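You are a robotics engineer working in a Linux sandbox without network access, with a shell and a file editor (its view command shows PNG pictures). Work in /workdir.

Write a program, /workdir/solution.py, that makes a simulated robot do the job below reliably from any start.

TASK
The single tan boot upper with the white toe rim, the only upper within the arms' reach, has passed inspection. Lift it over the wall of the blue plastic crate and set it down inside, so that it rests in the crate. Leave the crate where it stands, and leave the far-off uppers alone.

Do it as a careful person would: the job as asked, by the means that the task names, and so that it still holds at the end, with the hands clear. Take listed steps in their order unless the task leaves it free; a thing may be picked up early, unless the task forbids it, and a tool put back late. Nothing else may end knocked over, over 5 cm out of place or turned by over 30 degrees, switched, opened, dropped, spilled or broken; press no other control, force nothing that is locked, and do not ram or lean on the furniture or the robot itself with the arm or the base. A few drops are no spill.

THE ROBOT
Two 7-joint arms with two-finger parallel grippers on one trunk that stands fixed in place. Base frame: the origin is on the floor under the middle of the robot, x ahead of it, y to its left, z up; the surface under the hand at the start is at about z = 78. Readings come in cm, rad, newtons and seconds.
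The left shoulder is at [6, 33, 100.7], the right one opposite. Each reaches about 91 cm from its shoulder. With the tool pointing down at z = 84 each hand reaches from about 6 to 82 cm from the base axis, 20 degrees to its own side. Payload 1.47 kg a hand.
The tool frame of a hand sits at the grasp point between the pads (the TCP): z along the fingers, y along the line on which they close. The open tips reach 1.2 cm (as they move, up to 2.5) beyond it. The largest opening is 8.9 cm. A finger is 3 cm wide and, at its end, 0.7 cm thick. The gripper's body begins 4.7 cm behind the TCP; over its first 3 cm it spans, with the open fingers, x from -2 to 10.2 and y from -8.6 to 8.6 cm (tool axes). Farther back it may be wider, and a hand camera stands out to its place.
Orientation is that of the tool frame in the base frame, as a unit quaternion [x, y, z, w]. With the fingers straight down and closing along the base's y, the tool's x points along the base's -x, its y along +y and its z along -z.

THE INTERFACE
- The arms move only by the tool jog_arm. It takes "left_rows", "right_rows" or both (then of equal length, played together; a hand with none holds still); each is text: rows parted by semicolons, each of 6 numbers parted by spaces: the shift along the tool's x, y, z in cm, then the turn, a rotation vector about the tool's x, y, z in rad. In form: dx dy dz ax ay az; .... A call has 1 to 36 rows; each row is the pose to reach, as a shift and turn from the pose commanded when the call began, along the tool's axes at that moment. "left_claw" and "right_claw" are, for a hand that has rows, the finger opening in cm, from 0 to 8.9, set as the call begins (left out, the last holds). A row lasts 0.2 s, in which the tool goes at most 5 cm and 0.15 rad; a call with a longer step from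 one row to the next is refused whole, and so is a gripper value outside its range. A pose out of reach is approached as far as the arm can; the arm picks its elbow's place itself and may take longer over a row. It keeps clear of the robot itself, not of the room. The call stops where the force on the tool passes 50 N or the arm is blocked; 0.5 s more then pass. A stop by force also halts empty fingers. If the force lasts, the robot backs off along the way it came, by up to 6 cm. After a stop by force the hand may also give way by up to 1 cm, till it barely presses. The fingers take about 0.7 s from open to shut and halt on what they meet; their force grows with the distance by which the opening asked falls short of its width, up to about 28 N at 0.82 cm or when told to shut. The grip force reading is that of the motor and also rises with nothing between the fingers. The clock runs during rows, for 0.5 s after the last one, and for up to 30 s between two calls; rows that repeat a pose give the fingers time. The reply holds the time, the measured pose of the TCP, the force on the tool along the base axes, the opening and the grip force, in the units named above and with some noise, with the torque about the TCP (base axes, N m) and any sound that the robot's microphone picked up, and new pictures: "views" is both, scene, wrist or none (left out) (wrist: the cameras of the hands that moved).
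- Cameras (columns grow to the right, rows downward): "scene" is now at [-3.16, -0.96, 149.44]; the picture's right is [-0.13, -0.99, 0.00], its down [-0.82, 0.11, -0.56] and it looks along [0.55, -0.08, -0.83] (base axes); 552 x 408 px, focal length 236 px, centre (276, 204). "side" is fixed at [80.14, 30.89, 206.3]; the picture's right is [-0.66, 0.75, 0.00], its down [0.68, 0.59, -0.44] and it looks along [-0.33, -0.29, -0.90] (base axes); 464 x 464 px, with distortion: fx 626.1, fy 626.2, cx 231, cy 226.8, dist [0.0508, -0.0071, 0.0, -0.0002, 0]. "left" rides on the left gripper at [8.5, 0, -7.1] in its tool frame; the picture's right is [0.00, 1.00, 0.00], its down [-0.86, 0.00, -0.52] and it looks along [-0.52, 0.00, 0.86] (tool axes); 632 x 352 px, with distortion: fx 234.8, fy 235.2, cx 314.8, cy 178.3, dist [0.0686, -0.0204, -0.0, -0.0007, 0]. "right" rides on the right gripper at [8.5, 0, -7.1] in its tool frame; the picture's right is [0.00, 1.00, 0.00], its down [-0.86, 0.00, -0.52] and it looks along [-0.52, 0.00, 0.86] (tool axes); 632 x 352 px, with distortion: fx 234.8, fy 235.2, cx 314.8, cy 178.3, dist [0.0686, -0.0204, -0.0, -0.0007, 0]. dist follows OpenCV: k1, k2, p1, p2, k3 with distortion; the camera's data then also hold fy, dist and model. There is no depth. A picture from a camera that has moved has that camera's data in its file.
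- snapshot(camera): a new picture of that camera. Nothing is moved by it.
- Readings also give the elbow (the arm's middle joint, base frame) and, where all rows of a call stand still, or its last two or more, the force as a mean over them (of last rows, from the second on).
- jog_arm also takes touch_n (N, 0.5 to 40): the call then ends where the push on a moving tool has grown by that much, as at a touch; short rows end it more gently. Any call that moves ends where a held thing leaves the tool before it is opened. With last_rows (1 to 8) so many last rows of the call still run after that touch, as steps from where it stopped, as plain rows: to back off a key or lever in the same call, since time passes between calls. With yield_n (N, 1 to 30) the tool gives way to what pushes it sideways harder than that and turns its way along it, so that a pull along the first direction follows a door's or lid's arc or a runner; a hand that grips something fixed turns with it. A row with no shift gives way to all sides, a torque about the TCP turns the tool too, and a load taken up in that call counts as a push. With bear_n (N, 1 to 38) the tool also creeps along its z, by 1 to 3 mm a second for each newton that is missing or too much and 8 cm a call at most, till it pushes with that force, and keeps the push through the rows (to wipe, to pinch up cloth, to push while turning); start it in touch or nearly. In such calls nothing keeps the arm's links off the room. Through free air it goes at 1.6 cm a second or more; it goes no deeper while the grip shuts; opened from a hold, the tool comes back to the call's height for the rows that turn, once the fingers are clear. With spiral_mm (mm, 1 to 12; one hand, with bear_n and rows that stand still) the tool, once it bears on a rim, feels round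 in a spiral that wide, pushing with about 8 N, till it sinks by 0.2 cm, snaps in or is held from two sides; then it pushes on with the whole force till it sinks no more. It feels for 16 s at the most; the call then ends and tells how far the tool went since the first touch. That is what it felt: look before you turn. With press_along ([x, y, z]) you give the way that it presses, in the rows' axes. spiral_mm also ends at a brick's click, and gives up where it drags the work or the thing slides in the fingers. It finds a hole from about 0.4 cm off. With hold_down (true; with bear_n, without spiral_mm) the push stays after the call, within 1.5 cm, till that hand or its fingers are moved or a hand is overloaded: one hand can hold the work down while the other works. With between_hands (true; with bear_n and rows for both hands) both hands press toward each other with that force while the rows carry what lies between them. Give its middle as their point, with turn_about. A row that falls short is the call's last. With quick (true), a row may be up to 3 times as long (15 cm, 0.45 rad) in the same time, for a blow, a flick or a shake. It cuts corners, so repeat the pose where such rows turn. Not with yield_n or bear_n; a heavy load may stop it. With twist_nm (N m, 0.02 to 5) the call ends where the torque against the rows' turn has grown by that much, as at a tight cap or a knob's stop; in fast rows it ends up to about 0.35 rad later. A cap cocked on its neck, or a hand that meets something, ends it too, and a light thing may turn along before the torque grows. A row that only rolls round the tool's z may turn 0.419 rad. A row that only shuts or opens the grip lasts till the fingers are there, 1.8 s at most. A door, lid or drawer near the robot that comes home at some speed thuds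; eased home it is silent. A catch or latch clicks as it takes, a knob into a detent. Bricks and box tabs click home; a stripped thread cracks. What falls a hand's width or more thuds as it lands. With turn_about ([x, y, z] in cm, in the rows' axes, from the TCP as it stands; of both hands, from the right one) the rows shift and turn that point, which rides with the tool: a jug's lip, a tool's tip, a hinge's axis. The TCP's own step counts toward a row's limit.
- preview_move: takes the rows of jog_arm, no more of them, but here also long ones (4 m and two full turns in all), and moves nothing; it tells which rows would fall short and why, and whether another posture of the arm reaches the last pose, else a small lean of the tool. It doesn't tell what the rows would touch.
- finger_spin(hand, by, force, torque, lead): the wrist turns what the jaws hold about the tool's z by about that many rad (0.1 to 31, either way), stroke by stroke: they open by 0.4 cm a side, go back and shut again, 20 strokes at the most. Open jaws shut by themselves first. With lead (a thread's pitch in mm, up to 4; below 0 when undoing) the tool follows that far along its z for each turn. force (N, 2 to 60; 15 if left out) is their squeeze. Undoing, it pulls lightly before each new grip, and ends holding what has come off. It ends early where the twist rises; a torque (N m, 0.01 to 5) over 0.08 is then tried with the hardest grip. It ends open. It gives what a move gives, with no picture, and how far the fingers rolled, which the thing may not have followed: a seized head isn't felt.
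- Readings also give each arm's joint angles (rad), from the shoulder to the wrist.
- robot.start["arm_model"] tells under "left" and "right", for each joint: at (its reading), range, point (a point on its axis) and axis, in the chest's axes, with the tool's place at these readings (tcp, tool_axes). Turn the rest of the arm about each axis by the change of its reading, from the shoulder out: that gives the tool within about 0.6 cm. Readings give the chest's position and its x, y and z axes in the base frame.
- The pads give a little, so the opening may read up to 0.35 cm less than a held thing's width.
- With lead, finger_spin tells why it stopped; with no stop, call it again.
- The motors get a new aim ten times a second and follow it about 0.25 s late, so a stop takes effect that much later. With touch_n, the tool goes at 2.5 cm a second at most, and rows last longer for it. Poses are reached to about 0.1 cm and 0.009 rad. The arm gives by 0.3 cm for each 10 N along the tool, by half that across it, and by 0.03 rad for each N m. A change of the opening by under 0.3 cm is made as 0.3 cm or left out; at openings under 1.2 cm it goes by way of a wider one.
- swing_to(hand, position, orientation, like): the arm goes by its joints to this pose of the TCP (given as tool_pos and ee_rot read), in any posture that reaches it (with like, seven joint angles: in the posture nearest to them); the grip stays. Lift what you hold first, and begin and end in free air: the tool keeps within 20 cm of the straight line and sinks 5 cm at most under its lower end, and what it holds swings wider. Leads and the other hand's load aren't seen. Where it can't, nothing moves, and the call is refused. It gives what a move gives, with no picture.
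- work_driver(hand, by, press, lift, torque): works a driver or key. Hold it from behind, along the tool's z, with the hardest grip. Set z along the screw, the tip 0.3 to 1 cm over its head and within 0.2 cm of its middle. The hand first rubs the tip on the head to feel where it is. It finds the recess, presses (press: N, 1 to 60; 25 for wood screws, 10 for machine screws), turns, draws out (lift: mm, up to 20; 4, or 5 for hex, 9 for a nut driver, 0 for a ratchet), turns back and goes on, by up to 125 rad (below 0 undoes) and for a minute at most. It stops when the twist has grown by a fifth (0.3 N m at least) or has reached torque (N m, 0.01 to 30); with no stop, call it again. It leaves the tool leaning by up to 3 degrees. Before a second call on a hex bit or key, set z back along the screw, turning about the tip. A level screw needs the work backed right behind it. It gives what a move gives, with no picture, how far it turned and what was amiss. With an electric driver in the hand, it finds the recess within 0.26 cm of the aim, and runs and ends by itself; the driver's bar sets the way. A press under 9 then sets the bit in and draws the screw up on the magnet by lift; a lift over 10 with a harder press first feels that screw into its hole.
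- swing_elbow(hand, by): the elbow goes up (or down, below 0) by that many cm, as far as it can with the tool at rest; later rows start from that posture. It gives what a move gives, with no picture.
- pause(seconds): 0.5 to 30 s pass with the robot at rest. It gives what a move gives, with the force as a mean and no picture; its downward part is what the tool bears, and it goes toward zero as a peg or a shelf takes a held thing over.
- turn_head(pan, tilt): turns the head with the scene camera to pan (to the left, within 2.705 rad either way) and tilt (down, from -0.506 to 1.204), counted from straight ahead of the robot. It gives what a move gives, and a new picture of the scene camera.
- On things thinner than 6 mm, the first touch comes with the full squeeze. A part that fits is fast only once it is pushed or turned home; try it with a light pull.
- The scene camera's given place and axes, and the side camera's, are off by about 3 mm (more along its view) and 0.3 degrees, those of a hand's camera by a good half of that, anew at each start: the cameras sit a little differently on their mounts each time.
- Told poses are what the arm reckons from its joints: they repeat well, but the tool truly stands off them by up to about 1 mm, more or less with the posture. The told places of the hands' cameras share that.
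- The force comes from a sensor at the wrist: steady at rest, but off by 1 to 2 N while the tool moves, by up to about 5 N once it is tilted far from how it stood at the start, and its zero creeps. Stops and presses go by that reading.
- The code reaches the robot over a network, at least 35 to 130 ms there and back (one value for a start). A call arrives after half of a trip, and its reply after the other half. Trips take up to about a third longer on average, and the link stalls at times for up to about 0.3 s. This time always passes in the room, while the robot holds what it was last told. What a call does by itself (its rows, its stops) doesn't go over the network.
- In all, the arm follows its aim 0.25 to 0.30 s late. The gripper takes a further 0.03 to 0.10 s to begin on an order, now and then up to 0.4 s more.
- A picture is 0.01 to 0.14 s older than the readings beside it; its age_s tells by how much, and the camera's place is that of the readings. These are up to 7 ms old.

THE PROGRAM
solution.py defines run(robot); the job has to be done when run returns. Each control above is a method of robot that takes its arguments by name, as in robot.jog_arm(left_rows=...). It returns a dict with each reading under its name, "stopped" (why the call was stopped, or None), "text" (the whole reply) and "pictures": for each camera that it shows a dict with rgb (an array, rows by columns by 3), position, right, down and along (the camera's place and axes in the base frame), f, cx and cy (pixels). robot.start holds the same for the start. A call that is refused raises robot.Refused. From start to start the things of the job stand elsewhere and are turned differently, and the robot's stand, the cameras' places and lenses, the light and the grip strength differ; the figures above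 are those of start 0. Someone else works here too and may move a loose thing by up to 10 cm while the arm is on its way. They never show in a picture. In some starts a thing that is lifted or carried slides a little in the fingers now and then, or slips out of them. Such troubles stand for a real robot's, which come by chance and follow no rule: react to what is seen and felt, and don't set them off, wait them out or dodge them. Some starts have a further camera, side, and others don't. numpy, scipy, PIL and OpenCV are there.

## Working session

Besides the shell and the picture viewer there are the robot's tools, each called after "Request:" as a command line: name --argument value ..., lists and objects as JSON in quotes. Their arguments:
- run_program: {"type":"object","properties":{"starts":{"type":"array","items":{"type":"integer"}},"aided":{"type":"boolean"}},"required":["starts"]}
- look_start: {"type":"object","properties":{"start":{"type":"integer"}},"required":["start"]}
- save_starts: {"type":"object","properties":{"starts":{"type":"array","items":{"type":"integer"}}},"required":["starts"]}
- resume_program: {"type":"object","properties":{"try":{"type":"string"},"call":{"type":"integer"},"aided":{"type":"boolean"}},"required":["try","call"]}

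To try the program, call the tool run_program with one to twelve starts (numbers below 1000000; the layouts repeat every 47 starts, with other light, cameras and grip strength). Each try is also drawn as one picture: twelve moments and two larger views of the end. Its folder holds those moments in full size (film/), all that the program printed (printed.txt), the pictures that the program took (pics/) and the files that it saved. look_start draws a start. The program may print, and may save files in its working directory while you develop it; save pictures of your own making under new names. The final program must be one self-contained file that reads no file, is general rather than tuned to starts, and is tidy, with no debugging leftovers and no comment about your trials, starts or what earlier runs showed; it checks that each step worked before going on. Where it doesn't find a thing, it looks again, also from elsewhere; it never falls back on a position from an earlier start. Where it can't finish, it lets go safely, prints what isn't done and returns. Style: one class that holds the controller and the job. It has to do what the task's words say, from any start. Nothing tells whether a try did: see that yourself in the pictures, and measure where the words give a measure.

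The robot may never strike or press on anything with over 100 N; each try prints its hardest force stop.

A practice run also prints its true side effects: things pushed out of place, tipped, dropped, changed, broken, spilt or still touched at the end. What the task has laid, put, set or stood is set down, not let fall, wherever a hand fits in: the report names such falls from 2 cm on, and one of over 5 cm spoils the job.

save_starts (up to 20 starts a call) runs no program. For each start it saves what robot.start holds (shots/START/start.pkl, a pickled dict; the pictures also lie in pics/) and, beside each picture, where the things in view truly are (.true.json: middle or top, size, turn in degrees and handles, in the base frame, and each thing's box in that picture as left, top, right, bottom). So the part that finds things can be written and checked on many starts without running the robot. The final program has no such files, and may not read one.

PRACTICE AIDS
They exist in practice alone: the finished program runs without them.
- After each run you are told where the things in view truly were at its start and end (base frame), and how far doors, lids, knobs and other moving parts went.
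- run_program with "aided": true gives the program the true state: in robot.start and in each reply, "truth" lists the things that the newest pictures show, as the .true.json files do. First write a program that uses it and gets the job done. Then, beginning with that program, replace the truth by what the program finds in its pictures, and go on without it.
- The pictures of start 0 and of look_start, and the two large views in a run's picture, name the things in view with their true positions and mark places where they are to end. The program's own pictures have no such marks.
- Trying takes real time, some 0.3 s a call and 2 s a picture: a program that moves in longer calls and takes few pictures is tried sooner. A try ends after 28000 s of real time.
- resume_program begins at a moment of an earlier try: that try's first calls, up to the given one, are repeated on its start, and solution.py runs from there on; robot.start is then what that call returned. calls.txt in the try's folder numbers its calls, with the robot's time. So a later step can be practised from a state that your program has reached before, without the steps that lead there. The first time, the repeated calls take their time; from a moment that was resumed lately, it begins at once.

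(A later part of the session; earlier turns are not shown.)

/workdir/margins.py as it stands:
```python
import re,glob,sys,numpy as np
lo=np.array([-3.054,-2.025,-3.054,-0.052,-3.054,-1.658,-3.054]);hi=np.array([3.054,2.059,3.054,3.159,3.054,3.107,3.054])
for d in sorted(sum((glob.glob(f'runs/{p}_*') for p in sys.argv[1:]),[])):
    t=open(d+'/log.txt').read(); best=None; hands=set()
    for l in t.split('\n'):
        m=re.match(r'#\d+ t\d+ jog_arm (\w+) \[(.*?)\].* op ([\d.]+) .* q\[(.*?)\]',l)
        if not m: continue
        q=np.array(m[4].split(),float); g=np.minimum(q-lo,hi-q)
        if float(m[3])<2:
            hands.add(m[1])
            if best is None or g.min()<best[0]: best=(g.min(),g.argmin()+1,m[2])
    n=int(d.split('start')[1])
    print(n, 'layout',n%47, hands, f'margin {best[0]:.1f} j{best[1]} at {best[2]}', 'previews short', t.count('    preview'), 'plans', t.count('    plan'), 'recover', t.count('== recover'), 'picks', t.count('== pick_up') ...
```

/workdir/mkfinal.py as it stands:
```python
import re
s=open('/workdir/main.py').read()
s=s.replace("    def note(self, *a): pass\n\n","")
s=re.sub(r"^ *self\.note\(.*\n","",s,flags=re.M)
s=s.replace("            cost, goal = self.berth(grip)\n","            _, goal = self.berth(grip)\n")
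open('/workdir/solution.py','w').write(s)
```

Request:
run_program --starts '[18060,18390,18720,19050,19380,19710,20040,20370,20700,21030,21360,21690]'

```text
start 18060: the program ran to its end; ended at 75 s after 45 calls; force stops 0; side effects: none; picture: runs/027_start18060/film.png
truly, at the start (base frame, cm): single boot upper from beside the counter middle [49.7, -27.6, 84.6]; pass crate top [54.9, 25.4, 79.2], turned -122.0 degrees; plastic crate middle [54.9, 25.4, 86.5], turned -122.0 degrees; count key middle [67.3, -18.3, 83.1], slid to -0.0 (shut 0.0, open 0.5); zero key middle [67.5, -20.3, 83.1], slid to -0.0 (shut 0.0, open 0.5); tally counter middle [67.4, -19.1, 80.4], turned -83.0 degrees; detector test card middle [69.5, -28.9, 78.2], turned -77.0 degrees
truly, at the end (base frame, cm): single boot upper from beside the counter middle [57.3, 27.4, 85.8]; pass crate top [54.9, 25.4, 79.2], turned -122.0 degrees; plastic crate middle [54.9, 25.4, 86.5], turned -122.0 degrees
truly, parts that move: count key slides from 0 (shut) to 5 (open) mm: -0 at the start, -0 to -0 on the way, -0 at the end; zero key slides from 0 (shut) to 5 (open) mm: -0 at the start, -0 to -0 on the way, -0 at the end; detector power key slides from 0 (shut) to 2 (open) mm: -0 at the start, -0 to -0 on the way, -0 at the end
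Done: the upper rests in the crate.

start 18390: the program ran to its end; ended at 69 s after 45 calls; force stops 0; side effects: none; picture: runs/027_start18390/film.png
truly, at the start (base frame, cm): single boot upper from beside the counter middle [49.7, -23.1, 84.6]; pass crate top [50.5, 20.9, 79.2], turned -158.0 degrees; plastic crate middle [50.5, 20.9, 86.5], turned -158.0 degrees; zero key middle [67.6, -16.1, 83.1], slid to -0.0 (shut 0.0, open 0.5); suede brush middle [68.8, -39.5, 79.4], turned -77.0 degrees; count key middle [67.4, -14.1, 83.1], slid to -0.0 (shut 0.0, open 0.5); detector test card middle [69.4, -24.8, 78.2], turned -79.0 degrees; tally counter middle [67.5, -14.9, 80.4], turned -85.0 degrees; eraser middle [70.5, -52.3, 78.6], turned -15.0 degrees; detector power key middle [79.3, -49.0, 82.9], slid to -0.0 (shut 0.0, open 0.2); needle detector middle [89.7, -31.9, 82.1], turned -85.0 degrees
truly, at the end (base frame, cm): single boot upper from beside the counter middle [53.3, 21.1, 85.8]; pass crate top [50.5, 20.9, 79.2], turned -158.0 degrees; plastic crate middle [50.5, 20.9, 86.5], turned -158.0 degrees
truly, parts that move: zero key slides from 0 (shut) to 5 (open) mm: -0 at the start, -0 to -0 on the way, -0 at the end; count key slides from 0 (shut) to 5 (open) mm: -0 at the start, -0 to -0 on the way, -0 at the end; detector power key slides from 0 (shut) to 2 (open) mm: -0 at the start, -0 to -0 on the way, -0 at the end
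Done: the upper rests in the crate.

start 18720: the program ran to its end; ended at 70 s after 43 calls; force stops 0; side effects: none; picture: runs/027_start18720/film.png
truly, at the start (base frame, cm): single boot upper from beside the counter middle [44.8, -36.2, 84.6]; pass crate top [67.5, 1.7, 79.2], turned 125.0 degrees; zero key middle [63.8, -33.0, 83.1], slid to -0.0 (shut 0.0, open 0.5); count key middle [64.1, -31.0, 83.1], slid to -0.0 (shut 0.0, open 0.5); tally counter middle [64.0, -31.8, 80.4], turned -96.0 degrees; detector test card middle [63.8, -41.9, 78.2], turned -90.0 degrees; plastic crate middle [67.5, 1.7, 86.5], turned 125.0 degrees; suede brush middle [60.2, -56.1, 79.4], turned -88.0 degrees
truly, at the end (base frame, cm): single boot upper from beside the counter middle [68.4, -0.7, 85.8]; pass crate top [67.5, 1.7, 79.2], turned 125.0 degrees; plastic crate middle [67.5, 1.7, 86.5], turned 125.0 degrees; count key middle [64.1, -31.0, 83.1], slid to -0.0 (shut 0.0, open 0.5); zero key middle [63.8, -33.0, 83.1], slid to -0.0 (shut 0.0, open 0.5); tally counter middle [64.0, -31.8, 80.4], turned -96.0 degrees
truly, parts that move: zero key slides from 0 (shut) to 5 (open) mm: -0 at the start, -0 to -0 on the way, -0 at the end; count key slides from 0 (shut) to 5 (open) mm: -0 at the start, -0 to -0 on the way, -0 at the end; detector power key slides from 0 (shut) to 2 (open) mm: -0 at the start, -0 to -0 on the way, -0 at the end
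Done: the upper rests in the crate.

start 19050: the program ran to its end; ended at 62 s after 42 calls; force stops 0; side effects: none; picture: runs/027_start19050/film.png
truly, at the start (base frame, cm): single boot upper from beside the counter middle [43.2, -34.2, 84.6]; pass crate top [52.9, 20.7, 79.2], turned -91.0 degrees; plastic crate middle [52.9, 20.7, 86.5], turned -91.0 degrees; count key middle [62.1, -28.0, 83.1], slid to -0.0 (shut 0.0, open 0.5); zero key middle [62.0, -30.0, 83.1], slid to -0.0 (shut 0.0, open 0.5); tally counter middle [62.1, -28.8, 80.4], turned -93.0 degrees
truly, at the end (base frame, cm): single boot upper from beside the counter middle [52.0, 18.0, 85.8]; pass crate top [52.9, 20.7, 79.2], turned -91.0 degrees; plastic crate middle [52.9, 20.7, 86.5], turned -91.0 degrees
truly, parts that move: count key slides from 0 (shut) to 5 (open) mm: -0 at the start, -0 to -0 on the way, -0 at the end; zero key slides from 0 (shut) to 5 (open) mm: -0 at the start, -0 to -0 on the way, -0 at the end; detector power key slides from 0 (shut) to 2 (open) mm: -0 at the start, -0 to -0 on the way, -0 at the end
Done: the upper rests in the crate.

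start 19380: the program ran to its end; ended at 69 s after 42 calls; force stops 0; side effects: none; picture: runs/027_start19380/film.png
truly, at the start (base frame, cm): single boot upper from beside the counter middle [47.1, -21.9, 84.6]; pass crate top [54.4, 25.4, 79.2], turned -27.0 degrees; plastic crate middle [54.4, 25.4, 86.5], turned -27.0 degrees; suede brush middle [66.3, -38.1, 79.4], turned -76.0 degrees; zero key middle [64.9, -14.8, 83.1], slid to -0.0 (shut 0.0, open 0.5); count key middle [64.7, -12.8, 83.1], slid to -0.0 (shut 0.0, open 0.5); detector test card middle [66.8, -23.5, 78.2], turned -78.0 degrees; tally counter middle [64.8, -13.6, 80.4], turned -84.0 degrees; eraser middle [68.1, -51.0, 78.6], turned -14.0 degrees; detector power key middle [76.8, -47.6, 82.9], slid to -0.0 (shut 0.0, open 0.2)
truly, at the end (base frame, cm): single boot upper from beside the counter middle [56.6, 23.7, 85.8]; pass crate top [54.4, 25.4, 79.2], turned -27.0 degrees; plastic crate middle [54.4, 25.4, 86.5], turned -27.0 degrees
truly, parts that move: zero key slides from 0 (shut) to 5 (open) mm: -0 at the start, -0 to -0 on the way, -0 at the end; count key slides from 0 (shut) to 5 (open) mm: -0 at the start, -0 to -0 on the way, -0 at the end; detector power key slides from 0 (shut) to 2 (open) mm: -0 at the start, -0 to -0 on the way, -0 at the end
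Done: the upper rests in the crate.

start 19710: the program ran to its end; ended at 69 s after 42 calls; force stops 0; side effects: none; picture: runs/027_start19710/film.png
truly, at the start (base frame, cm): single boot upper from beside the counter middle [44.6, -29.7, 84.6]; pass crate top [67.1, 23.3, 79.2], turned -42.0 degrees; count key middle [63.3, -22.8, 83.1], slid to -0.0 (shut 0.0, open 0.5); zero key middle [63.2, -24.8, 83.1], slid to -0.0 (shut 0.0, open 0.5); plastic crate middle [67.1, 23.3, 86.5], turned -42.0 degrees; tally counter middle [63.2, -23.6, 80.4], turned -91.0 degrees
truly, at the end (base frame, cm): single boot upper from beside the counter middle [68.7, 20.8, 85.8]; pass crate top [67.1, 23.3, 79.2], turned -42.0 degrees; plastic crate middle [67.1, 23.3, 86.5], turned -42.0 degrees
truly, parts that move: count key slides from 0 (shut) to 5 (open) mm: -0 at the start, -0 to -0 on the way, -0 at the end; zero key slides from 0 (shut) to 5 (open) mm: -0 at the start, -0 to -0 on the way, -0 at the end; detector power key slides from 0 (shut) to 2 (open) mm: -0 at the start, -0 to -0 on the way, -0 at the end
Done: the upper rests in the crate.

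start 20040: the program ran to its end; ended at 69 s after 43 calls; force stops 0; side effects: none; picture: runs/027_start20040/film.png
truly, at the start (base frame, cm): single boot upper from beside the counter middle [50.4, -29.0, 84.6]; pass crate top [73.1, 10.0, 79.2], turned 87.0 degrees; count key middle [68.8, -21.4, 83.1], slid to -0.0 (shut 0.0, open 0.5); zero key middle [68.8, -23.4, 83.1], slid to -0.0 (shut 0.0, open 0.5); tally counter middle [68.8, -22.2, 80.4], turned -89.0 degrees; detector test card middle [70.0, -32.2, 78.2], turned -83.0 degrees; plastic crate middle [73.1, 10.0, 86.5], turned 87.0 degrees
truly, at the end (base frame, cm): single boot upper from beside the counter middle [73.0, 7.9, 85.8]; pass crate top [73.1, 10.0, 79.2], turned 87.0 degrees; plastic crate middle [73.1, 10.0, 86.5], turned 87.0 degrees
truly, parts that move: count key slides from 0 (shut) to 5 (open) mm: -0 at the start, -0 to -0 on the way, -0 at the end; zero key slides from 0 (shut) to 5 (open) mm: -0 at the start, -0 to -0 on the way, -0 at the end; detector power key slides from 0 (shut) to 2 (open) mm: -0 at the start, -0 to -0 on the way, -0 at the end
Done: the upper rests in the crate.

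start 20370: the program ran to its end; ended at 67 s after 43 calls; force stops 0; side effects: none; picture: runs/027_start20370/film.png
truly, at the start (base frame, cm): single boot upper from beside the counter middle [52.1, -29.5, 84.6]; pass crate top [71.1, 25.5, 79.2], turned -103.0 degrees; count key middle [69.7, -20.2, 83.1], slid to -0.0 (shut 0.0, open 0.5); zero key middle [69.9, -22.2, 83.1], slid to -0.0 (shut 0.0, open 0.5); tally counter middle [69.8, -21.0, 80.4], turned -84.0 degrees; detector test card middle [71.9, -30.9, 78.2], turned -78.0 degrees
truly, at the end (base frame, cm): single boot upper from beside the counter middle [69.9, 21.0, 85.8]; pass crate top [71.1, 25.5, 79.2], turned -103.0 degrees; plastic crate middle [71.1, 25.5, 86.5], turned -103.0 degrees
truly, parts that move: count key slides from 0 (shut) to 5 (open) mm: -0 at the start, -0 to -0 on the way, -0 at the end; zero key slides from 0 (shut) to 5 (open) mm: -0 at the start, -0 to -0 on the way, -0 at the end; detector power key slides from 0 (shut) to 2 (open) mm: -0 at the start, -0 to -0 on the way, -0 at the end
Done: the upper rests in the crate.

start 20700: the program ran to its end; ended at 72 s after 43 calls; force stops 0; side effects: none; picture: runs/027_start20700/film.png
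truly, at the start (base frame, cm): single boot upper from beside the counter middle [46.3, -36.6, 84.6]; pass crate top [77.3, 1.7, 79.2], turned -82.0 degrees; count key middle [65.4, -31.0, 83.1], slid to -0.0 (shut 0.0, open 0.5); zero key middle [65.2, -32.9, 83.1], slid to -0.0 (shut 0.0, open 0.5); tally counter middle [65.3, -31.8, 80.4], turned -95.0 degrees; detector test card middle [65.4, -41.8, 78.2], turned -89.0 degrees
truly, at the end (base frame, cm): single boot upper from beside the counter middle [77.1, 0.2, 85.8]; pass crate top [77.3, 1.7, 79.2], turned -82.0 degrees; plastic crate middle [77.3, 1.7, 86.5], turned -82.0 degrees; count key middle [65.4, -31.0, 83.1], slid to -0.0 (shut 0.0, open 0.5)
truly, parts that move: count key slides from 0 (shut) to 5 (open) mm: -0 at the start, -0 to -0 on the way, -0 at the end; zero key slides from 0 (shut) to 5 (open) mm: -0 at the start, -0 to -0 on the way, -0 at the end; detector power key slides from 0 (shut) to 2 (open) mm: -0 at the start, -0 to -0 on the way, -0 at the end
Done: the upper rests in the crate.

start 21030: the program ran to its end; ended at 71 s after 43 calls; force stops 0; side effects: none; picture: runs/027_start21030/film.png
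truly, at the start (base frame, cm): single boot upper from beside the counter middle [46.3, -32.7, 84.6]; pass crate top [62.3, 22.7, 79.2], turned 157.0 degrees; count key middle [65.3, -26.9, 83.1], slid to -0.0 (shut 0.0, open 0.5); zero key middle [65.2, -28.9, 83.1], slid to -0.0 (shut 0.0, open 0.5); tally counter middle [65.3, -27.7, 80.4], turned -95.0 degrees; plastic crate middle [62.3, 22.7, 86.5], turned 157.0 degrees; detector test card middle [65.5, -37.7, 78.2], turned -89.0 degrees
truly, at the end (base frame, cm): single boot upper from beside the counter middle [64.7, 20.6, 85.8]; pass crate top [62.3, 22.7, 79.2], turned 157.0 degrees; plastic crate middle [62.3, 22.7, 86.5], turned 157.0 degrees
truly, parts that move: count key slides from 0 (shut) to 5 (open) mm: -0 at the start, -0 to -0 on the way, -0 at the end; zero key slides from 0 (shut) to 5 (open) mm: -0 at the start, -0 to -0 on the way, -0 at the end; detector power key slides from 0 (shut) to 2 (open) mm: -0 at the start, -0 to -0 on the way, -0 at the end
Done: the upper rests in the crate.

start 21360: the program ran to its end; ended at 75 s after 43 calls; force stops 0; side effects: none; picture: runs/027_start21360/film.png
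truly, at the start (base frame, cm): single boot upper from beside the counter middle [53.3, -27.7, 84.6]; pass crate top [75.6, 16.3, 79.2], turned -2.0 degrees; plastic crate middle [75.6, 16.3, 86.5], turned -2.0 degrees; count key middle [71.3, -19.3, 83.1], slid to -0.0 (shut 0.0, open 0.5); zero key middle [71.4, -21.3, 83.1], slid to -0.0 (shut 0.0, open 0.5); tally counter middle [71.3, -20.1, 80.4], turned -86.0 degrees; detector test card middle [73.0, -30.0, 78.2], turned -80.0 degrees
truly, at the end (base frame, cm): single boot upper from beside the counter middle [78.0, 15.5, 85.8]; pass crate top [75.6, 16.3, 79.2], turned -2.0 degrees; plastic crate middle [75.6, 16.3, 86.5], turned -2.0 degrees
truly, parts that move: count key slides from 0 (shut) to 5 (open) mm: -0 at the start, -0 to -0 on the way, -0 at the end; zero key slides from 0 (shut) to 5 (open) mm: -0 at the start, -0 to -0 on the way, -0 at the end; detector power key slides from 0 (shut) to 2 (open) mm: -0 at the start, -0 to -0 on the way, -0 at the end
Done: the upper rests in the crate.

start 21690: the program ran to its end; ended at 72 s after 43 calls; force stops 0; side effects: none; picture: runs/027_start21690/film.png
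truly, at the start (base frame, cm): single boot upper from beside the counter middle [47.6, -28.2, 84.6]; pass crate top [58.7, 26.4, 79.2], turned 66.0 degrees; plastic crate middle [58.7, 26.4, 86.5], turned 66.0 degrees; count key middle [65.2, -19.0, 83.1], slid to -0.0 (shut 0.0, open 0.5); zero key middle [65.4, -20.9, 83.1], slid to -0.0 (shut 0.0, open 0.5); tally counter middle [65.3, -19.8, 80.4], turned -84.0 degrees; detector test card middle [67.3, -29.6, 78.2], turned -78.0 degrees
truly, at the end (base frame, cm): single boot upper from beside the counter middle [60.8, 29.2, 85.8]; pass crate top [58.7, 26.4, 79.2], turned 66.0 degrees; plastic crate middle [58.7, 26.4, 86.5], turned 66.0 degrees
truly, parts that move: count key slides from 0 (shut) to 5 (open) mm: -0 at the start, -0 to -0 on the way, -0 at the end; zero key slides from 0 (shut) to 5 (open) mm: -0 at the start, -0 to -0 on the way, -0 at the end; detector power key slides from 0 (shut) to 2 (open) mm: -0 at the start, -0 to -0 on the way, -0 at the end
Done: the upper rests in the crate.
```

Request:
run_program --starts '[22020,22350,22680,23010,23340,23670,24000,24330,24660,24990,25320]'

```text
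start 22020: the program ran to its end; ended at 71 s after 43 calls; force stops 0; side effects: none; picture: runs/028_start22020/film.png
truly, at the start (base frame, cm): single boot upper from beside the counter middle [46.4, -35.0, 84.6]; pass crate top [62.0, 12.4, 79.2], turned 113.0 degrees; plastic crate middle [62.0, 12.4, 86.5], turned 113.0 degrees; count key middle [65.5, -29.4, 83.1], slid to -0.0 (shut 0.0, open 0.5); zero key middle [65.3, -31.4, 83.1], slid to -0.0 (shut 0.0, open 0.5); tally counter middle [65.4, -30.2, 80.4], turned -95.0 degrees; detector test card middle [65.5, -40.3, 78.2], turned -89.0 degrees
truly, at the end (base frame, cm): single boot upper from beside the counter middle [63.0, 8.8, 85.8]; pass crate top [62.0, 12.4, 79.2], turned 113.0 degrees; plastic crate middle [62.0, 12.4, 86.5], turned 113.0 degrees
truly, parts that move: count key slides from 0 (shut) to 5 (open) mm: -0 at the start, -0 to -0 on the way, -0 at the end; zero key slides from 0 (shut) to 5 (open) mm: -0 at the start, -0 to -0 on the way, -0 at the end; detector power key slides from 0 (shut) to 2 (open) mm: -0 at the start, -0 to -0 on the way, -0 at the end
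Done: the upper rests in the crate.

start 22350: the program ran to its end; ended at 67 s after 43 calls; force stops 0; side effects: none; picture: runs/028_start22350/film.png
truly, at the start (base frame, cm): single boot upper from beside the counter middle [49.8, -32.3, 84.6]; pass crate top [66.5, -0.3, 79.2], turned 1.0 degrees; plastic crate middle [66.5, -0.3, 86.5], turned 1.0 degrees; count key middle [68.5, -25.5, 83.1], slid to -0.0 (shut 0.0, open 0.5); zero key middle [68.4, -27.5, 83.1], slid to -0.0 (shut 0.0, open 0.5); tally counter middle [68.5, -26.3, 80.4], turned -92.0 degrees
truly, at the end (base frame, cm): single boot upper from beside the counter middle [63.9, 1.1, 85.8]; pass crate top [66.5, 0.0, 79.2], turned 1.0 degrees; plastic crate middle [66.5, 0.0, 86.5], turned 1.0 degrees
truly, parts that move: count key slides from 0 (shut) to 5 (open) mm: -0 at the start, -0 to -0 on the way, -0 at the end; zero key slides from 0 (shut) to 5 (open) mm: -0 at the start, -0 to -0 on the way, -0 at the end; detector power key slides from 0 (shut) to 2 (open) mm: -0 at the start, -0 to -0 on the way, -0 at the end
Done: the upper rests in the crate.

start 22680: the program ran to its end; ended at 78 s after 45 calls; force stops 0; side effects: none; picture: runs/028_start22680/film.png
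truly, at the start (base frame, cm): single boot upper from beside the counter middle [48.7, -26.0, 84.6]; pass crate top [48.6, 21.9, 79.2], turned 2.0 degrees; plastic crate middle [48.6, 21.9, 86.5], turned 2.0 degrees; zero key middle [66.5, -18.6, 83.1], slid to -0.0 (shut 0.0, open 0.5); count key middle [66.3, -16.6, 83.1], slid to -0.0 (shut 0.0, open 0.5); detector test card middle [68.5, -27.2, 78.2], turned -77.0 degrees; tally counter middle [66.3, -17.4, 80.4], turned -83.0 degrees; suede brush middle [68.1, -41.9, 79.4], turned -75.0 degrees; eraser middle [70.1, -54.7, 78.6], turned -13.0 degrees; detector power key middle [78.8, -51.2, 82.9], slid to -0.0 (shut 0.0, open 0.2)
truly, at the end (base frame, cm): single boot upper from beside the counter middle [52.4, 21.2, 85.8]; pass crate top [48.6, 21.9, 79.2], turned 2.0 degrees; plastic crate middle [48.6, 21.9, 86.5], turned 2.0 degrees
truly, parts that move: zero key slides from 0 (shut) to 5 (open) mm: -0 at the start, -0 to -0 on the way, -0 at the end; count key slides from 0 (shut) to 5 (open) mm: -0 at the start, -0 to -0 on the way, -0 at the end; detector power key slides from 0 (shut) to 2 (open) mm: -0 at the start, -0 to -0 on the way, -0 at the end
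Done: the upper rests in the crate.

start 23010: the program ran to its end; ended at 67 s after 43 calls; force stops 0; side effects: none; picture: runs/028_start23010/film.png
truly, at the start (base frame, cm): single boot upper from beside the counter middle [42.8, -38.5, 84.6]; pass crate top [64.1, 4.0, 79.2], turned -127.0 degrees; plastic crate middle [64.1, 4.0, 86.5], turned -127.0 degrees; count key middle [61.9, -32.9, 83.1], slid to -0.0 (shut 0.0, open 0.5); zero key middle [61.7, -34.9, 83.1], slid to -0.0 (shut 0.0, open 0.5); tally counter middle [61.8, -33.7, 80.4], turned -95.0 degrees; detector test card middle [62.0, -43.7, 78.2], turned -89.0 degrees
truly, at the end (base frame, cm): single boot upper from beside the counter middle [62.2, 2.6, 85.8]; pass crate top [64.1, 4.0, 79.2], turned -127.0 degrees; plastic crate middle [64.1, 4.0, 86.5], turned -127.0 degrees
truly, parts that move: count key slides from 0 (shut) to 5 (open) mm: -0 at the start, -0 to -0 on the way, -0 at the end; zero key slides from 0 (shut) to 5 (open) mm: -0 at the start, -0 to -0 on the way, -0 at the end; detector power key slides from 0 (shut) to 2 (open) mm: -0 at the start, -0 to -0 on the way, -0 at the end
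Done: the upper rests in the crate.

start 23340: the program ran to its end; ended at 68 s after 43 calls; force stops 0; side effects: none; picture: runs/028_start23340/film.png
truly, at the start (base frame, cm): single boot upper from beside the counter middle [47.2, -27.3, 84.6]; pass crate top [69.3, 15.0, 79.2], turned -113.0 degrees; plastic crate middle [69.3, 15.0, 86.5], turned -113.0 degrees; zero key middle [65.9, -22.9, 83.1], slid to -0.0 (shut 0.0, open 0.5); count key middle [66.0, -20.9, 83.1], slid to -0.0 (shut 0.0, open 0.5); tally counter middle [66.0, -21.7, 80.4], turned -93.0 degrees; detector test card middle [66.5, -31.7, 78.2], turned -87.0 degrees
truly, at the end (base frame, cm): single boot upper from beside the counter middle [66.9, 11.7, 85.8]; pass crate top [69.3, 15.0, 79.2], turned -113.0 degrees; plastic crate middle [69.3, 15.0, 86.5], turned -113.0 degrees
truly, parts that move: zero key slides from 0 (shut) to 5 (open) mm: -0 at the start, -0 to -0 on the way, -0 at the end; count key slides from 0 (shut) to 5 (open) mm: -0 at the start, -0 to -0 on the way, -0 at the end; detector power key slides from 0 (shut) to 2 (open) mm: -0 at the start, -0 to -0 on the way, -0 at the end
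Done: the upper rests in the crate.

start 23670: the program ran to its end; ended at 67 s after 43 calls; force stops 0; side effects: none; picture: runs/028_start23670/film.png
truly, at the start (base frame, cm): single boot upper from beside the counter middle [48.9, -31.7, 84.6]; pass crate top [53.2, 13.7, 79.2], turned -95.0 degrees; zero key middle [67.8, -28.2, 83.1], slid to -0.0 (shut 0.0, open 0.5); count key middle [68.0, -26.2, 83.1], slid to -0.0 (shut 0.0, open 0.5); tally counter middle [67.9, -27.0, 80.4], turned -95.0 degrees; detector test card middle [68.0, -37.0, 78.2], turned -89.0 degrees; plastic crate middle [53.2, 13.7, 86.5], turned -95.0 degrees; suede brush middle [64.7, -51.3, 79.4], turned -87.0 degrees
truly, at the end (base frame, cm): single boot upper from beside the counter middle [52.1, 11.4, 85.8]; pass crate top [53.2, 13.7, 79.2], turned -95.0 degrees; plastic crate middle [53.2, 13.7, 86.5], turned -95.0 degrees
truly, parts that move: zero key slides from 0 (shut) to 5 (open) mm: -0 at the start, -0 to -0 on the way, -0 at the end; count key slides from 0 (shut) to 5 (open) mm: -0 at the start, -0 to -0 on the way, -0 at the end; detector power key slides from 0 (shut) to 2 (open) mm: -0 at the start, -0 to -0 on the way, -0 at the end
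Done: the upper rests in the crate.

start 24000: the program ran to its end; ended at 67 s after 44 calls; force stops 0; side effects: none; picture: runs/028_start24000/film.png
truly, at the start (base frame, cm): single boot upper from beside the counter middle [49.7, -26.1, 84.6]; pass crate top [59.7, 21.7, 79.2], turned 10.0 degrees; plastic crate middle [59.7, 21.7, 86.5], turned 10.0 degrees; count key middle [67.4, -16.9, 83.1], slid to -0.0 (shut 0.0, open 0.5); zero key middle [67.6, -18.9, 83.1], slid to -0.0 (shut 0.0, open 0.5); tally counter middle [67.5, -17.7, 80.4], turned -84.0 degrees
truly, at the end (base frame, cm): single boot upper from beside the counter middle [63.1, 21.7, 85.8]; pass crate top [59.7, 21.7, 79.2], turned 10.0 degrees; plastic crate middle [59.7, 21.7, 86.5], turned 10.0 degrees
truly, parts that move: count key slides from 0 (shut) to 5 (open) mm: -0 at the start, -0 to -0 on the way, -0 at the end; zero key slides from 0 (shut) to 5 (open) mm: -0 at the start, -0 to -0 on the way, -0 at the end; detector power key slides from 0 (shut) to 2 (open) mm: -0 at the start, -0 to -0 on the way, -0 at the end
Done: the upper rests in the crate.

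start 24330: the program ran to its end; ended at 70 s after 43 calls; force stops 0; side effects: none; picture: runs/028_start24330/film.png
truly, at the start (base frame, cm): single boot upper from beside the counter middle [55.3, -19.6, 84.6]; pass crate top [73.5, 31.1, 79.2], turned -39.0 degrees; count key middle [72.8, -10.2, 83.1], slid to -0.0 (shut 0.0, open 0.5); zero key middle [73.0, -12.2, 83.1], slid to -0.0 (shut 0.0, open 0.5); tally counter middle [72.9, -11.0, 80.4], turned -83.0 degrees; detector test card middle [75.0, -20.9, 78.2], turned -77.0 degrees; plastic crate middle [73.5, 31.1, 86.5], turned -39.0 degrees
truly, at the end (base frame, cm): single boot upper from beside the counter middle [75.5, 27.8, 85.8]; pass crate top [73.5, 31.1, 79.2], turned -39.0 degrees; plastic crate middle [73.5, 31.1, 86.5], turned -39.0 degrees
truly, parts that move: count key slides from 0 (shut) to 5 (open) mm: -0 at the start, -0 to -0 on the way, -0 at the end; zero key slides from 0 (shut) to 5 (open) mm: -0 at the start, -0 to -0 on the way, -0 at the end; detector power key slides from 0 (shut) to 2 (open) mm: -0 at the start, -0 to -0 on the way, -0 at the end
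Done: the upper rests in the crate.

start 24660: the program ran to its end; ended at 71 s after 42 calls; force stops 0; side effects: none; picture: runs/028_start24660/film.png
truly, at the start (base frame, cm): single boot upper from beside the counter middle [56.6, -20.6, 84.6]; pass crate top [57.8, 37.5, 79.2], turned -169.0 degrees; plastic crate middle [57.8, 37.5, 86.5], turned -169.0 degrees; count key middle [74.1, -11.2, 83.1], slid to -0.0 (shut 0.0, open 0.5)
truly, at the end (base frame, cm): single boot upper from beside the counter middle [61.9, 37.7, 85.8]; pass crate top [57.8, 37.5, 79.2], turned -169.0 degrees; plastic crate middle [57.8, 37.5, 86.5], turned -169.0 degrees
truly, parts that move: count key slides from 0 (shut) to 5 (open) mm: -0 at the start, -0 to -0 on the way, -0 at the end; zero key slides from 0 (shut) to 5 (open) mm: -0 at the start, -0 to -0 on the way, -0 at the end; detector power key slides from 0 (shut) to 2 (open) mm: -0 at the start, -0 to -0 on the way, -0 at the end
Done: the upper rests in the crate.

start 24990: the program ran to its end; ended at 63 s after 42 calls; force stops 0; side effects: none; picture: runs/028_start24990/film.png
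truly, at the start (base frame, cm): single boot upper from beside the counter middle [44.1, -33.3, 84.6]; pass crate top [56.3, 6.8, 79.2], turned 169.0 degrees; plastic crate middle [56.3, 6.8, 86.5], turned 169.0 degrees; count key middle [63.0, -27.2, 83.1], slid to -0.0 (shut 0.0, open 0.5); zero key middle [62.9, -29.2, 83.1], slid to -0.0 (shut 0.0, open 0.5); tally counter middle [63.0, -28.0, 80.4], turned -94.0 degrees; detector test card middle [63.3, -38.1, 78.2], turned -88.0 degrees
truly, at the end (base frame, cm): single boot upper from beside the counter middle [54.4, 7.8, 85.8]; pass crate top [56.3, 6.8, 79.2], turned 169.0 degrees; plastic crate middle [56.3, 6.8, 86.5], turned 169.0 degrees
truly, parts that move: count key slides from 0 (shut) to 5 (open) mm: -0 at the start, -0 to -0 on the way, -0 at the end; zero key slides from 0 (shut) to 5 (open) mm: -0 at the start, -0 to -0 on the way, -0 at the end; detector power key slides from 0 (shut) to 2 (open) mm: -0 at the start, -0 to -0 on the way, -0 at the end
Done: the upper rests in the crate.

start 25320: the program ran to its end; ended at 65 s after 44 calls; force stops 0; side effects: none; picture: runs/028_start25320/film.png
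truly, at the start (base frame, cm): single boot upper from beside the counter middle [48.5, -37.0, 84.6]; pass crate top [53.9, 8.1, 79.2], turned 96.0 degrees; plastic crate middle [53.9, 8.1, 86.5], turned 96.0 degrees; count key middle [67.4, -30.8, 83.1], slid to -0.0 (shut 0.0, open 0.5); zero key middle [67.3, -32.8, 83.1], slid to -0.0 (shut 0.0, open 0.5); tally counter middle [67.4, -31.6, 80.4], turned -93.0 degrees; detector test card middle [67.8, -41.6, 78.2], turned -87.0 degrees; suede brush middle [65.0, -56.0, 79.4], turned -85.0 degrees
truly, at the end (base frame, cm): single boot upper from beside the counter middle [52.7, 5.4, 85.8]; pass crate top [53.9, 8.1, 79.2], turned 96.0 degrees; plastic crate middle [53.9, 8.1, 86.5], turned 96.0 degrees
truly, parts that move: count key slides from 0 (shut) to 5 (open) mm: -0 at the start, -0 to -0 on the way, -0 at the end; zero key slides from 0 (shut) to 5 (open) mm: -0 at the start, -0 to -0 on the way, -0 at the end; detector power key slides from 0 (shut) to 2 (open) mm: -0 at the start, -0 to -0 on the way, -0 at the end
Done: the upper rests in the crate.
```

```bash
cd /workdir && python3 margins.py 027 028
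```

```text
18060 layout 12 {'left'} margin 1.0 j4 at 58.5 28.6 93.3 previews short 0 plans 1 recover 0 picks 1
18390 layout 13 {'left'} margin 0.7 j4 at 55.  21.6 93.2 previews short 0 plans 1 recover 0 picks 1
18720 layout 14 {'left'} margin 0.9 j3 at  44.6 -37.6  91.2 previews short 0 plans 1 recover 0 picks 1
19050 layout 15 {'right'} margin 0.7 j4 at  43.2 -35.   91.2 previews short 0 plans 1 recover 0 picks 1
19380 layout 16 {'left'} margin 0.8 j4 at 58.1 23.2 93.1 previews short 0 plans 1 recover 0 picks 1
19710 layout 17 {'left'} margin 1.2 j4 at  44.4 -31.1 113.7 previews short 0 plans 1 recover 0 picks 1
20040 layout 18 {'left'} margin 1.1 j4 at  48.9 -27.9 113.7 previews short 0 plans 1 recover 0 picks 1
20370 layout 19 {'left'} margin 1.2 j4 at  49.9 -27.6 113.6 previews short 0 plans 1 recover 0 picks 1
20700 layout 20 {'left'} margin 1.1 j4 at  44.1 -34.7 114.  previews short 0 plans 1 recover 0 picks 1
21030 layout 21 {'left'} margin 1.1 j4 at  43.8 -30.4 113.7 previews short 0 plans 1 recover 0 picks 1
21360 layout 22 {'left'} margin 1.2 j4 at  53.4 -29.5  98.3 previews short 0 plans 1 recover 0 picks 1
21690 layout 23 {'left'} margin 1.1 j7 at 61.5 30.2 93.2 previews short 0 plans 1 recover 0 picks 1
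22020 layout 24 {'left'} margin 1.0 j4 at  45.9 -36.4  98.3 previews short 0 plans 1 recover 0 picks 1
22350 layout 25 {'right'} margin 0.9 j7 at  49.7 -33.7  91.3 previews short 0 plans 1 recover 0 picks 1
22680 layout 26 {'left'} margin 0.6 j4 at 53.8 21.6 93.1 previews short 0 plans 1 recover 0 picks 1
23010 layout 27 {'right'} margin 0.7 j4 at  42.1 -39.8  91.2 previews short 0 plans 1 recover 0 picks 1
23340 layout 28 {'right'} margin 0.7 j4 at  47.  -28.4  91.3 previews short 0 plans 1 recover 0 picks 1
23670 layout 29 {'right'} margin 0.9 j4 at  48.7 -32.8  91.3 previews short 0 plans 1 recover 0 picks 1
24000 layout 30 {'left'} margin 1.1 j4 at  49.7 -27.8 113.5 previews short 0 plans 1 recover 0 picks 1
24330 layout 31 {'left'} margin 1.2 j4 at  55.8 -20.9 113.7 previews short 0 plans 1 recover 0 picks 1
24660 layout 32 {'left'} margin 1.0 j4 at  62.4  38.1 111.9 previews short 0 plans 1 recover 0 picks 1
24990 layout 33 {'right'} margin 0.7 j4 at  43.7 -34.9  91.3 previews short 0 plans 1 recover 0 picks 1
25320 layout 34 {'right'} margin 0.9 j4 at  48.4 -38.1  91.2 previews short 0 plans 1 recover 0 picks 1
```

```bash
cd /workdir && python3 mkfinal.py && cp solution.py final_v3.py && md5sum solution.py && python3 -m py_compile solution.py && (python3 -m pyflakes solution.py 2>/dev/null; true) && diff final_v2_15of15.py solution.py; grep -n -E 'note|open\(|pickle|truth' solution.py
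```

```text
60d6b432f199c631dc55e903bfd3f8a1  solution.py
18a19
> CANDIDATES = 6                            # grips per hand whose route is previewed
230c231
<             raise RuntimeError(f"the {hand} hand didn't get there: {self.state['stopped']}")
---
>             raise RuntimeError(f"the {hand} hand fell short: {self.state['stopped'] or 'out of reach'}")
567,571c568,572
<     def plan(self):
<         """The best grip that an arm can carry through; failing that, one for a move on the table."""
<         grips, totals = self.grips(), []
<         for grip in grips:
<             if len(totals) >= 8 and grip["cost"] > sorted(total for total, _ in totals)[7]:
---
>     def shortlist(self, hand, grips):
>         """The few grips of a hand that cost least together with their places in the crate."""
>         best = []
>         for grip in (grip for grip in grips if grip["hand"] == hand):
>             if len(best) == CANDIDATES and grip["cost"] > best[-1]["total"]:
574,576c575,585
<             totals.append((grip["cost"] + cost, grip))
<         for total, grip in sorted(totals, key=lambda entry: entry[0])[:8]:
<             if np.isfinite(total) and self.workable(grip):
---
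>             grip["total"] = grip["cost"] + cost
>             if np.isfinite(cost):
>                 best = sorted([*best, grip], key=lambda option: option["total"])[:CANDIDATES]
>         return best
> 
>     def plan(self):
>         """The best grip that an arm can carry through; failing that, one for a move on the table."""
>         grips = self.grips()
>         options = [grip for hand in SIDE for grip in self.shortlist(hand, grips)]
>         for grip in sorted(options, key=lambda option: option["total"]):
>             if self.workable(grip):
584a594
>         """Whether the arm, from its present posture, reaches the whole route of a grip."""
601c611
<             if np.linalg.norm(shift) < 2.5 and self.room(grip) > -1:
---
>             if np.linalg.norm(shift) < 2.5 and self.room(grip) > -1 and self.workable(grip):
609c619
<         raise RuntimeError("the upper doesn't keep still")
---
>         raise RuntimeError("the jaws didn't get round the upper")
```

Request:
run_program --starts '[25650,25980,26310,26640,26970,27300,27630,27960,28290,28620,28950,29280]'

```text
start 25650: the program ran to its end; ended at 70 s after 42 calls; force stops 0; side effects: none; picture: runs/029_start25650/film.png
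truly, at the start (base frame, cm): single boot upper from beside the counter middle [40.3, -35.5, 84.6]; pass crate top [51.4, 13.9, 79.2], turned -38.0 degrees; plastic crate middle [51.4, 13.9, 86.5], turned -38.0 degrees; count key middle [59.6, -30.5, 83.1], slid to -0.0 (shut 0.0, open 0.5); zero key middle [59.3, -32.5, 83.1], slid to -0.0 (shut 0.0, open 0.5); tally counter middle [59.5, -31.3, 80.4], turned -97.0 degrees; detector test card middle [59.2, -41.4, 78.2], turned -91.0 degrees
truly, at the end (base frame, cm): single boot upper from beside the counter middle [53.5, 11.4, 85.8]; pass crate top [51.4, 13.9, 79.2], turned -38.0 degrees; plastic crate middle [51.4, 13.9, 86.5], turned -38.0 degrees
truly, parts that move: count key slides from 0 (shut) to 5 (open) mm: -0 at the start, -0 to -0 on the way, -0 at the end; zero key slides from 0 (shut) to 5 (open) mm: -0 at the start, -0 to -0 on the way, -0 at the end; detector power key slides from 0 (shut) to 2 (open) mm: -0 at the start, -0 to -0 on the way, -0 at the end
Done: the upper rests in the crate.

start 25980: the program ran to its end; ended at 65 s after 43 calls; force stops 0; side effects: none; picture: runs/029_start25980/film.png
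truly, at the start (base frame, cm): single boot upper from beside the counter middle [52.0, -24.6, 84.6]; pass crate top [72.2, 23.5, 79.2], turned -68.0 degrees; plastic crate middle [72.2, 23.5, 86.5], turned -68.0 degrees
truly, at the end (base frame, cm): single boot upper from beside the counter middle [72.3, 21.0, 85.8]; pass crate top [72.2, 23.5, 79.2], turned -68.0 degrees; plastic crate middle [72.2, 23.5, 86.5], turned -68.0 degrees
truly, parts that move: zero key slides from 0 (shut) to 5 (open) mm: -0 at the start, -0 to -0 on the way, -0 at the end; count key slides from 0 (shut) to 5 (open) mm: -0 at the start, -0 to -0 on the way, -0 at the end; detector power key slides from 0 (shut) to 2 (open) mm: -0 at the start, -0 to -0 on the way, -0 at the end
Done: the upper rests in the crate.

start 26310: the program ran to its end; ended at 69 s after 44 calls; force stops 0; side effects: none; picture: runs/029_start26310/film.png
truly, at the start (base frame, cm): single boot upper from beside the counter middle [54.2, -32.9, 84.6]; pass crate top [76.9, 7.5, 79.2], turned -12.0 degrees; count key middle [72.5, -25.1, 83.1], slid to -0.0 (shut 0.0, open 0.5); zero key middle [72.6, -27.1, 83.1], slid to -0.0 (shut 0.0, open 0.5); tally counter middle [72.5, -25.9, 80.4], turned -88.0 degrees; plastic crate middle [76.9, 7.5, 86.5], turned -12.0 degrees; detector test card middle [73.8, -35.8, 78.2], turned -82.0 degrees
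truly, at the end (base frame, cm): single boot upper from beside the counter middle [73.1, 8.8, 85.8]; pass crate top [76.9, 7.5, 79.2], turned -12.0 degrees; plastic crate middle [76.9, 7.5, 86.5], turned -12.0 degrees
truly, parts that move: count key slides from 0 (shut) to 5 (open) mm: -0 at the start, -0 to -0 on the way, -0 at the end; zero key slides from 0 (shut) to 5 (open) mm: -0 at the start, -0 to -0 on the way, -0 at the end; detector power key slides from 0 (shut) to 2 (open) mm: -0 at the start, -0 to -0 on the way, -0 at the end
Done: the upper rests in the crate.

start 26640: the program ran to its end; ended at 69 s after 42 calls; force stops 0; side effects: none; picture: runs/029_start26640/film.png
truly, at the start (base frame, cm): single boot upper from beside the counter middle [48.2, -32.2, 84.6]; pass crate top [65.9, 22.8, 79.2], turned -45.0 degrees; count key middle [66.5, -24.3, 83.1], slid to -0.0 (shut 0.0, open 0.5); zero key middle [66.5, -26.3, 83.1], slid to -0.0 (shut 0.0, open 0.5); tally counter middle [66.5, -25.1, 80.4], turned -88.0 degrees; detector test card middle [67.8, -35.1, 78.2], turned -82.0 degrees; plastic crate middle [65.9, 22.8, 86.5], turned -45.0 degrees
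truly, at the end (base frame, cm): single boot upper from beside the counter middle [68.0, 19.7, 85.8]; pass crate top [65.9, 22.8, 79.2], turned -45.0 degrees; plastic crate middle [65.9, 22.8, 86.5], turned -45.0 degrees
truly, parts that move: count key slides from 0 (shut) to 5 (open) mm: -0 at the start, -0 to -0 on the way, -0 at the end; zero key slides from 0 (shut) to 5 (open) mm: -0 at the start, -0 to -0 on the way, -0 at the end; detector power key slides from 0 (shut) to 2 (open) mm: -0 at the start, -0 to -0 on the way, -0 at the end
Done: the upper rests in the crate.

start 26970: the program ran to its end; ended at 64 s after 43 calls; force stops 0; side effects: none; picture: runs/029_start26970/film.png
truly, at the start (base frame, cm): single boot upper from beside the counter middle [50.5, -33.7, 84.6]; pass crate top [73.1, 4.2, 79.2], turned 64.0 degrees; plastic crate middle [73.1, 4.2, 86.5], turned 64.0 degrees; zero key middle [69.5, -30.3, 83.1], slid to -0.0 (shut 0.0, open 0.5); count key middle [69.7, -28.3, 83.1], slid to -0.0 (shut 0.0, open 0.5); tally counter middle [69.6, -29.1, 80.4], turned -96.0 degrees; detector test card middle [69.6, -39.2, 78.2], turned -90.0 degrees
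truly, at the end (base frame, cm): single boot upper from beside the counter middle [69.7, 1.2, 85.8]; pass crate top [73.1, 4.2, 79.2], turned 64.0 degrees; plastic crate middle [73.1, 4.2, 86.5], turned 64.0 degrees; count key middle [69.7, -28.3, 83.1], slid to -0.0 (shut 0.0, open 0.5); zero key middle [69.5, -30.3, 83.1], slid to -0.0 (shut 0.0, open 0.5); tally counter middle [69.6, -29.1, 80.4], turned -96.0 degrees
truly, parts that move: zero key slides from 0 (shut) to 5 (open) mm: -0 at the start, -0 to -0 on the way, -0 at the end; count key slides from 0 (shut) to 5 (open) mm: -0 at the start, -0 to -0 on the way, -0 at the end; detector power key slides from 0 (shut) to 2 (open) mm: -0 at the start, -0 to -0 on the way, -0 at the end
Done: the upper rests in the crate.

start 27300: the program ran to its end; ended at 67 s after 43 calls; force stops 0; side effects: none; picture: runs/029_start27300/film.png
truly, at the start (base frame, cm): single boot upper from beside the counter middle [50.1, -23.7, 84.6]; pass crate top [66.0, 15.8, 79.2], turned -27.0 degrees; plastic crate middle [66.0, 15.8, 86.5], turned -27.0 degrees; zero key middle [68.5, -17.8, 83.1], slid to -0.0 (shut 0.0, open 0.5); count key middle [68.4, -15.8, 83.1], slid to -0.0 (shut 0.0, open 0.5); tally counter middle [68.4, -16.6, 80.4], turned -88.0 degrees; detector test card middle [69.7, -26.6, 78.2], turned -82.0 degrees
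truly, at the end (base frame, cm): single boot upper from beside the counter middle [68.6, 14.0, 85.8]; pass crate top [66.0, 15.8, 79.2], turned -27.0 degrees; plastic crate middle [66.0, 15.8, 86.5], turned -27.0 degrees
truly, parts that move: zero key slides from 0 (shut) to 5 (open) mm: -0 at the start, -0 to -0 on the way, -0 at the end; count key slides from 0 (shut) to 5 (open) mm: -0 at the start, -0 to -0 on the way, -0 at the end; detector power key slides from 0 (shut) to 2 (open) mm: -0 at the start, -0 to -0 on the way, -0 at the end
Done: the upper rests in the crate.

start 27630: the program ran to its end; ended at 72 s after 43 calls; force stops 0; side effects: none; picture: runs/029_start27630/film.png
truly, at the start (base frame, cm): single boot upper from beside the counter middle [46.6, -31.6, 84.6]; pass crate top [61.8, 13.6, 79.2], turned 149.0 degrees; plastic crate middle [61.8, 13.6, 86.5], turned 149.0 degrees; zero key middle [64.9, -25.7, 83.1], slid to -0.0 (shut 0.0, open 0.5); count key middle [64.9, -23.7, 83.1], slid to -0.0 (shut 0.0, open 0.5); tally counter middle [64.9, -24.5, 80.4], turned -88.0 degrees; detector test card middle [66.2, -34.5, 78.2], turned -82.0 degrees
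truly, at the end (base frame, cm): single boot upper from beside the counter middle [64.5, 11.4, 85.8]; pass crate top [61.8, 13.6, 79.2], turned 149.0 degrees; plastic crate middle [61.8, 13.6, 86.5], turned 149.0 degrees
truly, parts that move: zero key slides from 0 (shut) to 5 (open) mm: -0 at the start, -0 to -0 on the way, -0 at the end; count key slides from 0 (shut) to 5 (open) mm: -0 at the start, -0 to -0 on the way, -0 at the end; detector power key slides from 0 (shut) to 2 (open) mm: -0 at the start, -0 to -0 on the way, -0 at the end
Done: the upper rests in the crate.

start 27960: the program ran to its end; ended at 70 s after 44 calls; force stops 0; side effects: none; picture: runs/029_start27960/film.png
truly, at the start (base frame, cm): single boot upper from beside the counter middle [48.7, -28.9, 84.6]; pass crate top [72.0, 28.8, 79.2], turned -23.0 degrees; zero key middle [67.3, -23.8, 83.1], slid to -0.0 (shut 0.0, open 0.5); count key middle [67.3, -21.8, 83.1], slid to -0.0 (shut 0.0, open 0.5); tally counter middle [67.3, -22.6, 80.4], turned -91.0 degrees; detector test card middle [68.2, -32.7, 78.2], turned -85.0 degrees; plastic crate middle [72.0, 28.8, 86.5], turned -23.0 degrees; suede brush middle [66.0, -47.2, 79.4], turned -83.0 degrees
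truly, at the end (base frame, cm): single boot upper from beside the counter middle [75.2, 26.6, 85.8]; pass crate top [72.0, 28.8, 79.2], turned -23.0 degrees; plastic crate middle [72.0, 28.8, 86.5], turned -23.0 degrees
truly, parts that move: zero key slides from 0 (shut) to 5 (open) mm: -0 at the start, -0 to -0 on the way, -0 at the end; count key slides from 0 (shut) to 5 (open) mm: -0 at the start, -0 to -0 on the way, -0 at the end; detector power key slides from 0 (shut) to 2 (open) mm: -0 at the start, -0 to -0 on the way, -0 at the end
Done: the upper rests in the crate.

start 28290: the program ran to its end; ended at 81 s after 53 calls; force stops 0; side effects: none; picture: runs/029_start28290/film.png
truly, at the start (base frame, cm): single boot upper from beside the counter middle [55.0, -30.4, 84.6]; pass crate top [76.7, 18.4, 79.2], turned 39.0 degrees; plastic crate middle [76.7, 18.4, 86.5], turned 39.0 degrees; zero key middle [73.1, -24.0, 83.1], slid to -0.0 (shut 0.0, open 0.5); count key middle [73.0, -22.1, 83.1], slid to -0.0 (shut 0.0, open 0.5); tally counter middle [73.1, -22.9, 80.4], turned -87.0 degrees
truly, at the end (base frame, cm): single boot upper from beside the counter middle [79.5, 17.9, 85.8]; pass crate top [76.7, 18.4, 79.2], turned 39.0 degrees; plastic crate middle [76.7, 18.4, 86.5], turned 39.0 degrees
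truly, parts that move: zero key slides from 0 (shut) to 5 (open) mm: -0 at the start, -0 to -0 on the way, -0 at the end; count key slides from 0 (shut) to 5 (open) mm: -0 at the start, -0 to -0 on the way, -0 at the end; detector power key slides from 0 (shut) to 2 (open) mm: -0 at the start, -0 to -0 on the way, -0 at the end
Done: the upper rests in the crate.

start 28620: the program ran to its end; ended at 73 s after 45 calls; force stops 0; side effects: none; picture: runs/029_start28620/film.png
truly, at the start (base frame, cm): single boot upper from beside the counter middle [51.2, -25.9, 84.6]; pass crate top [52.0, 29.6, 79.2], turned 66.0 degrees; plastic crate middle [52.0, 29.6, 86.5], turned 66.0 degrees; zero key middle [69.2, -19.3, 83.1], slid to -0.0 (shut 0.0, open 0.5); count key middle [69.1, -17.3, 83.1], slid to -0.0 (shut 0.0, open 0.5); tally counter middle [69.1, -18.1, 80.4], turned -86.0 degrees; detector test card middle [70.9, -28.0, 78.2], turned -80.0 degrees; suede brush middle [70.0, -42.6, 79.4], turned -78.0 degrees
truly, at the end (base frame, cm): single boot upper from beside the counter middle [53.7, 32.7, 85.8]; pass crate top [52.0, 29.6, 79.2], turned 66.0 degrees; plastic crate middle [52.0, 29.6, 86.5], turned 66.0 degrees
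truly, parts that move: zero key slides from 0 (shut) to 5 (open) mm: -0 at the start, -0 to -0 on the way, -0 at the end; count key slides from 0 (shut) to 5 (open) mm: -0 at the start, -0 to -0 on the way, -0 at the end; detector power key slides from 0 (shut) to 2 (open) mm: -0 at the start, -0 to -0 on the way, -0 at the end
Done: the upper rests in the crate.

start 28950: the program ran to its end; ended at 74 s after 43 calls; force stops 0; side effects: none; picture: runs/029_start28950/film.png
truly, at the start (base frame, cm): single boot upper from beside the counter middle [48.7, -30.1, 84.6]; pass crate top [76.8, 15.2, 79.2], turned 153.0 degrees; plastic crate middle [76.8, 15.2, 86.5], turned 153.0 degrees; count key middle [67.3, -23.2, 83.1], slid to -0.0 (shut 0.0, open 0.5); zero key middle [67.3, -25.2, 83.1], slid to -0.0 (shut 0.0, open 0.5); tally counter middle [67.3, -24.0, 80.4], turned -91.0 degrees
truly, at the end (base frame, cm): single boot upper from beside the counter middle [78.2, 14.0, 85.8]; pass crate top [76.8, 15.2, 79.2], turned 153.0 degrees; plastic crate middle [76.8, 15.2, 86.5], turned 153.0 degrees
truly, parts that move: count key slides from 0 (shut) to 5 (open) mm: -0 at the start, -0 to -0 on the way, -0 at the end; zero key slides from 0 (shut) to 5 (open) mm: -0 at the start, -0 to -0 on the way, -0 at the end; detector power key slides from 0 (shut) to 2 (open) mm: -0 at the start, -0 to -0 on the way, -0 at the end
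Done: the upper rests in the crate.

start 29280: the program ran to its end; ended at 65 s after 43 calls; force stops 0; side effects: none; picture: runs/029_start29280/film.png
truly, at the start (base frame, cm): single boot upper from beside the counter middle [46.0, -30.0, 84.6]; pass crate top [67.9, 8.1, 79.2], turned -99.0 degrees; plastic crate middle [67.9, 8.1, 86.5], turned -99.0 degrees; zero key middle [64.7, -25.3, 83.1], slid to -0.0 (shut 0.0, open 0.5); count key middle [64.8, -23.3, 83.1], slid to -0.0 (shut 0.0, open 0.5); tally counter middle [64.7, -24.1, 80.4], turned -92.0 degrees; detector test card middle [65.4, -34.2, 78.2], turned -86.0 degrees
truly, at the end (base frame, cm): single boot upper from beside the counter middle [67.2, 5.1, 85.8]; pass crate top [67.9, 8.1, 79.2], turned -99.0 degrees; plastic crate middle [67.9, 8.1, 86.5], turned -99.0 degrees
truly, parts that move: zero key slides from 0 (shut) to 5 (open) mm: -0 at the start, -0 to -0 on the way, -0 at the end; count key slides from 0 (shut) to 5 (open) mm: -0 at the start, -0 to -0 on the way, -0 at the end; detector power key slides from 0 (shut) to 2 (open) mm: -0 at the start, -0 to -0 on the way, -0 at the end
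Done: the upper rests in the crate.
```

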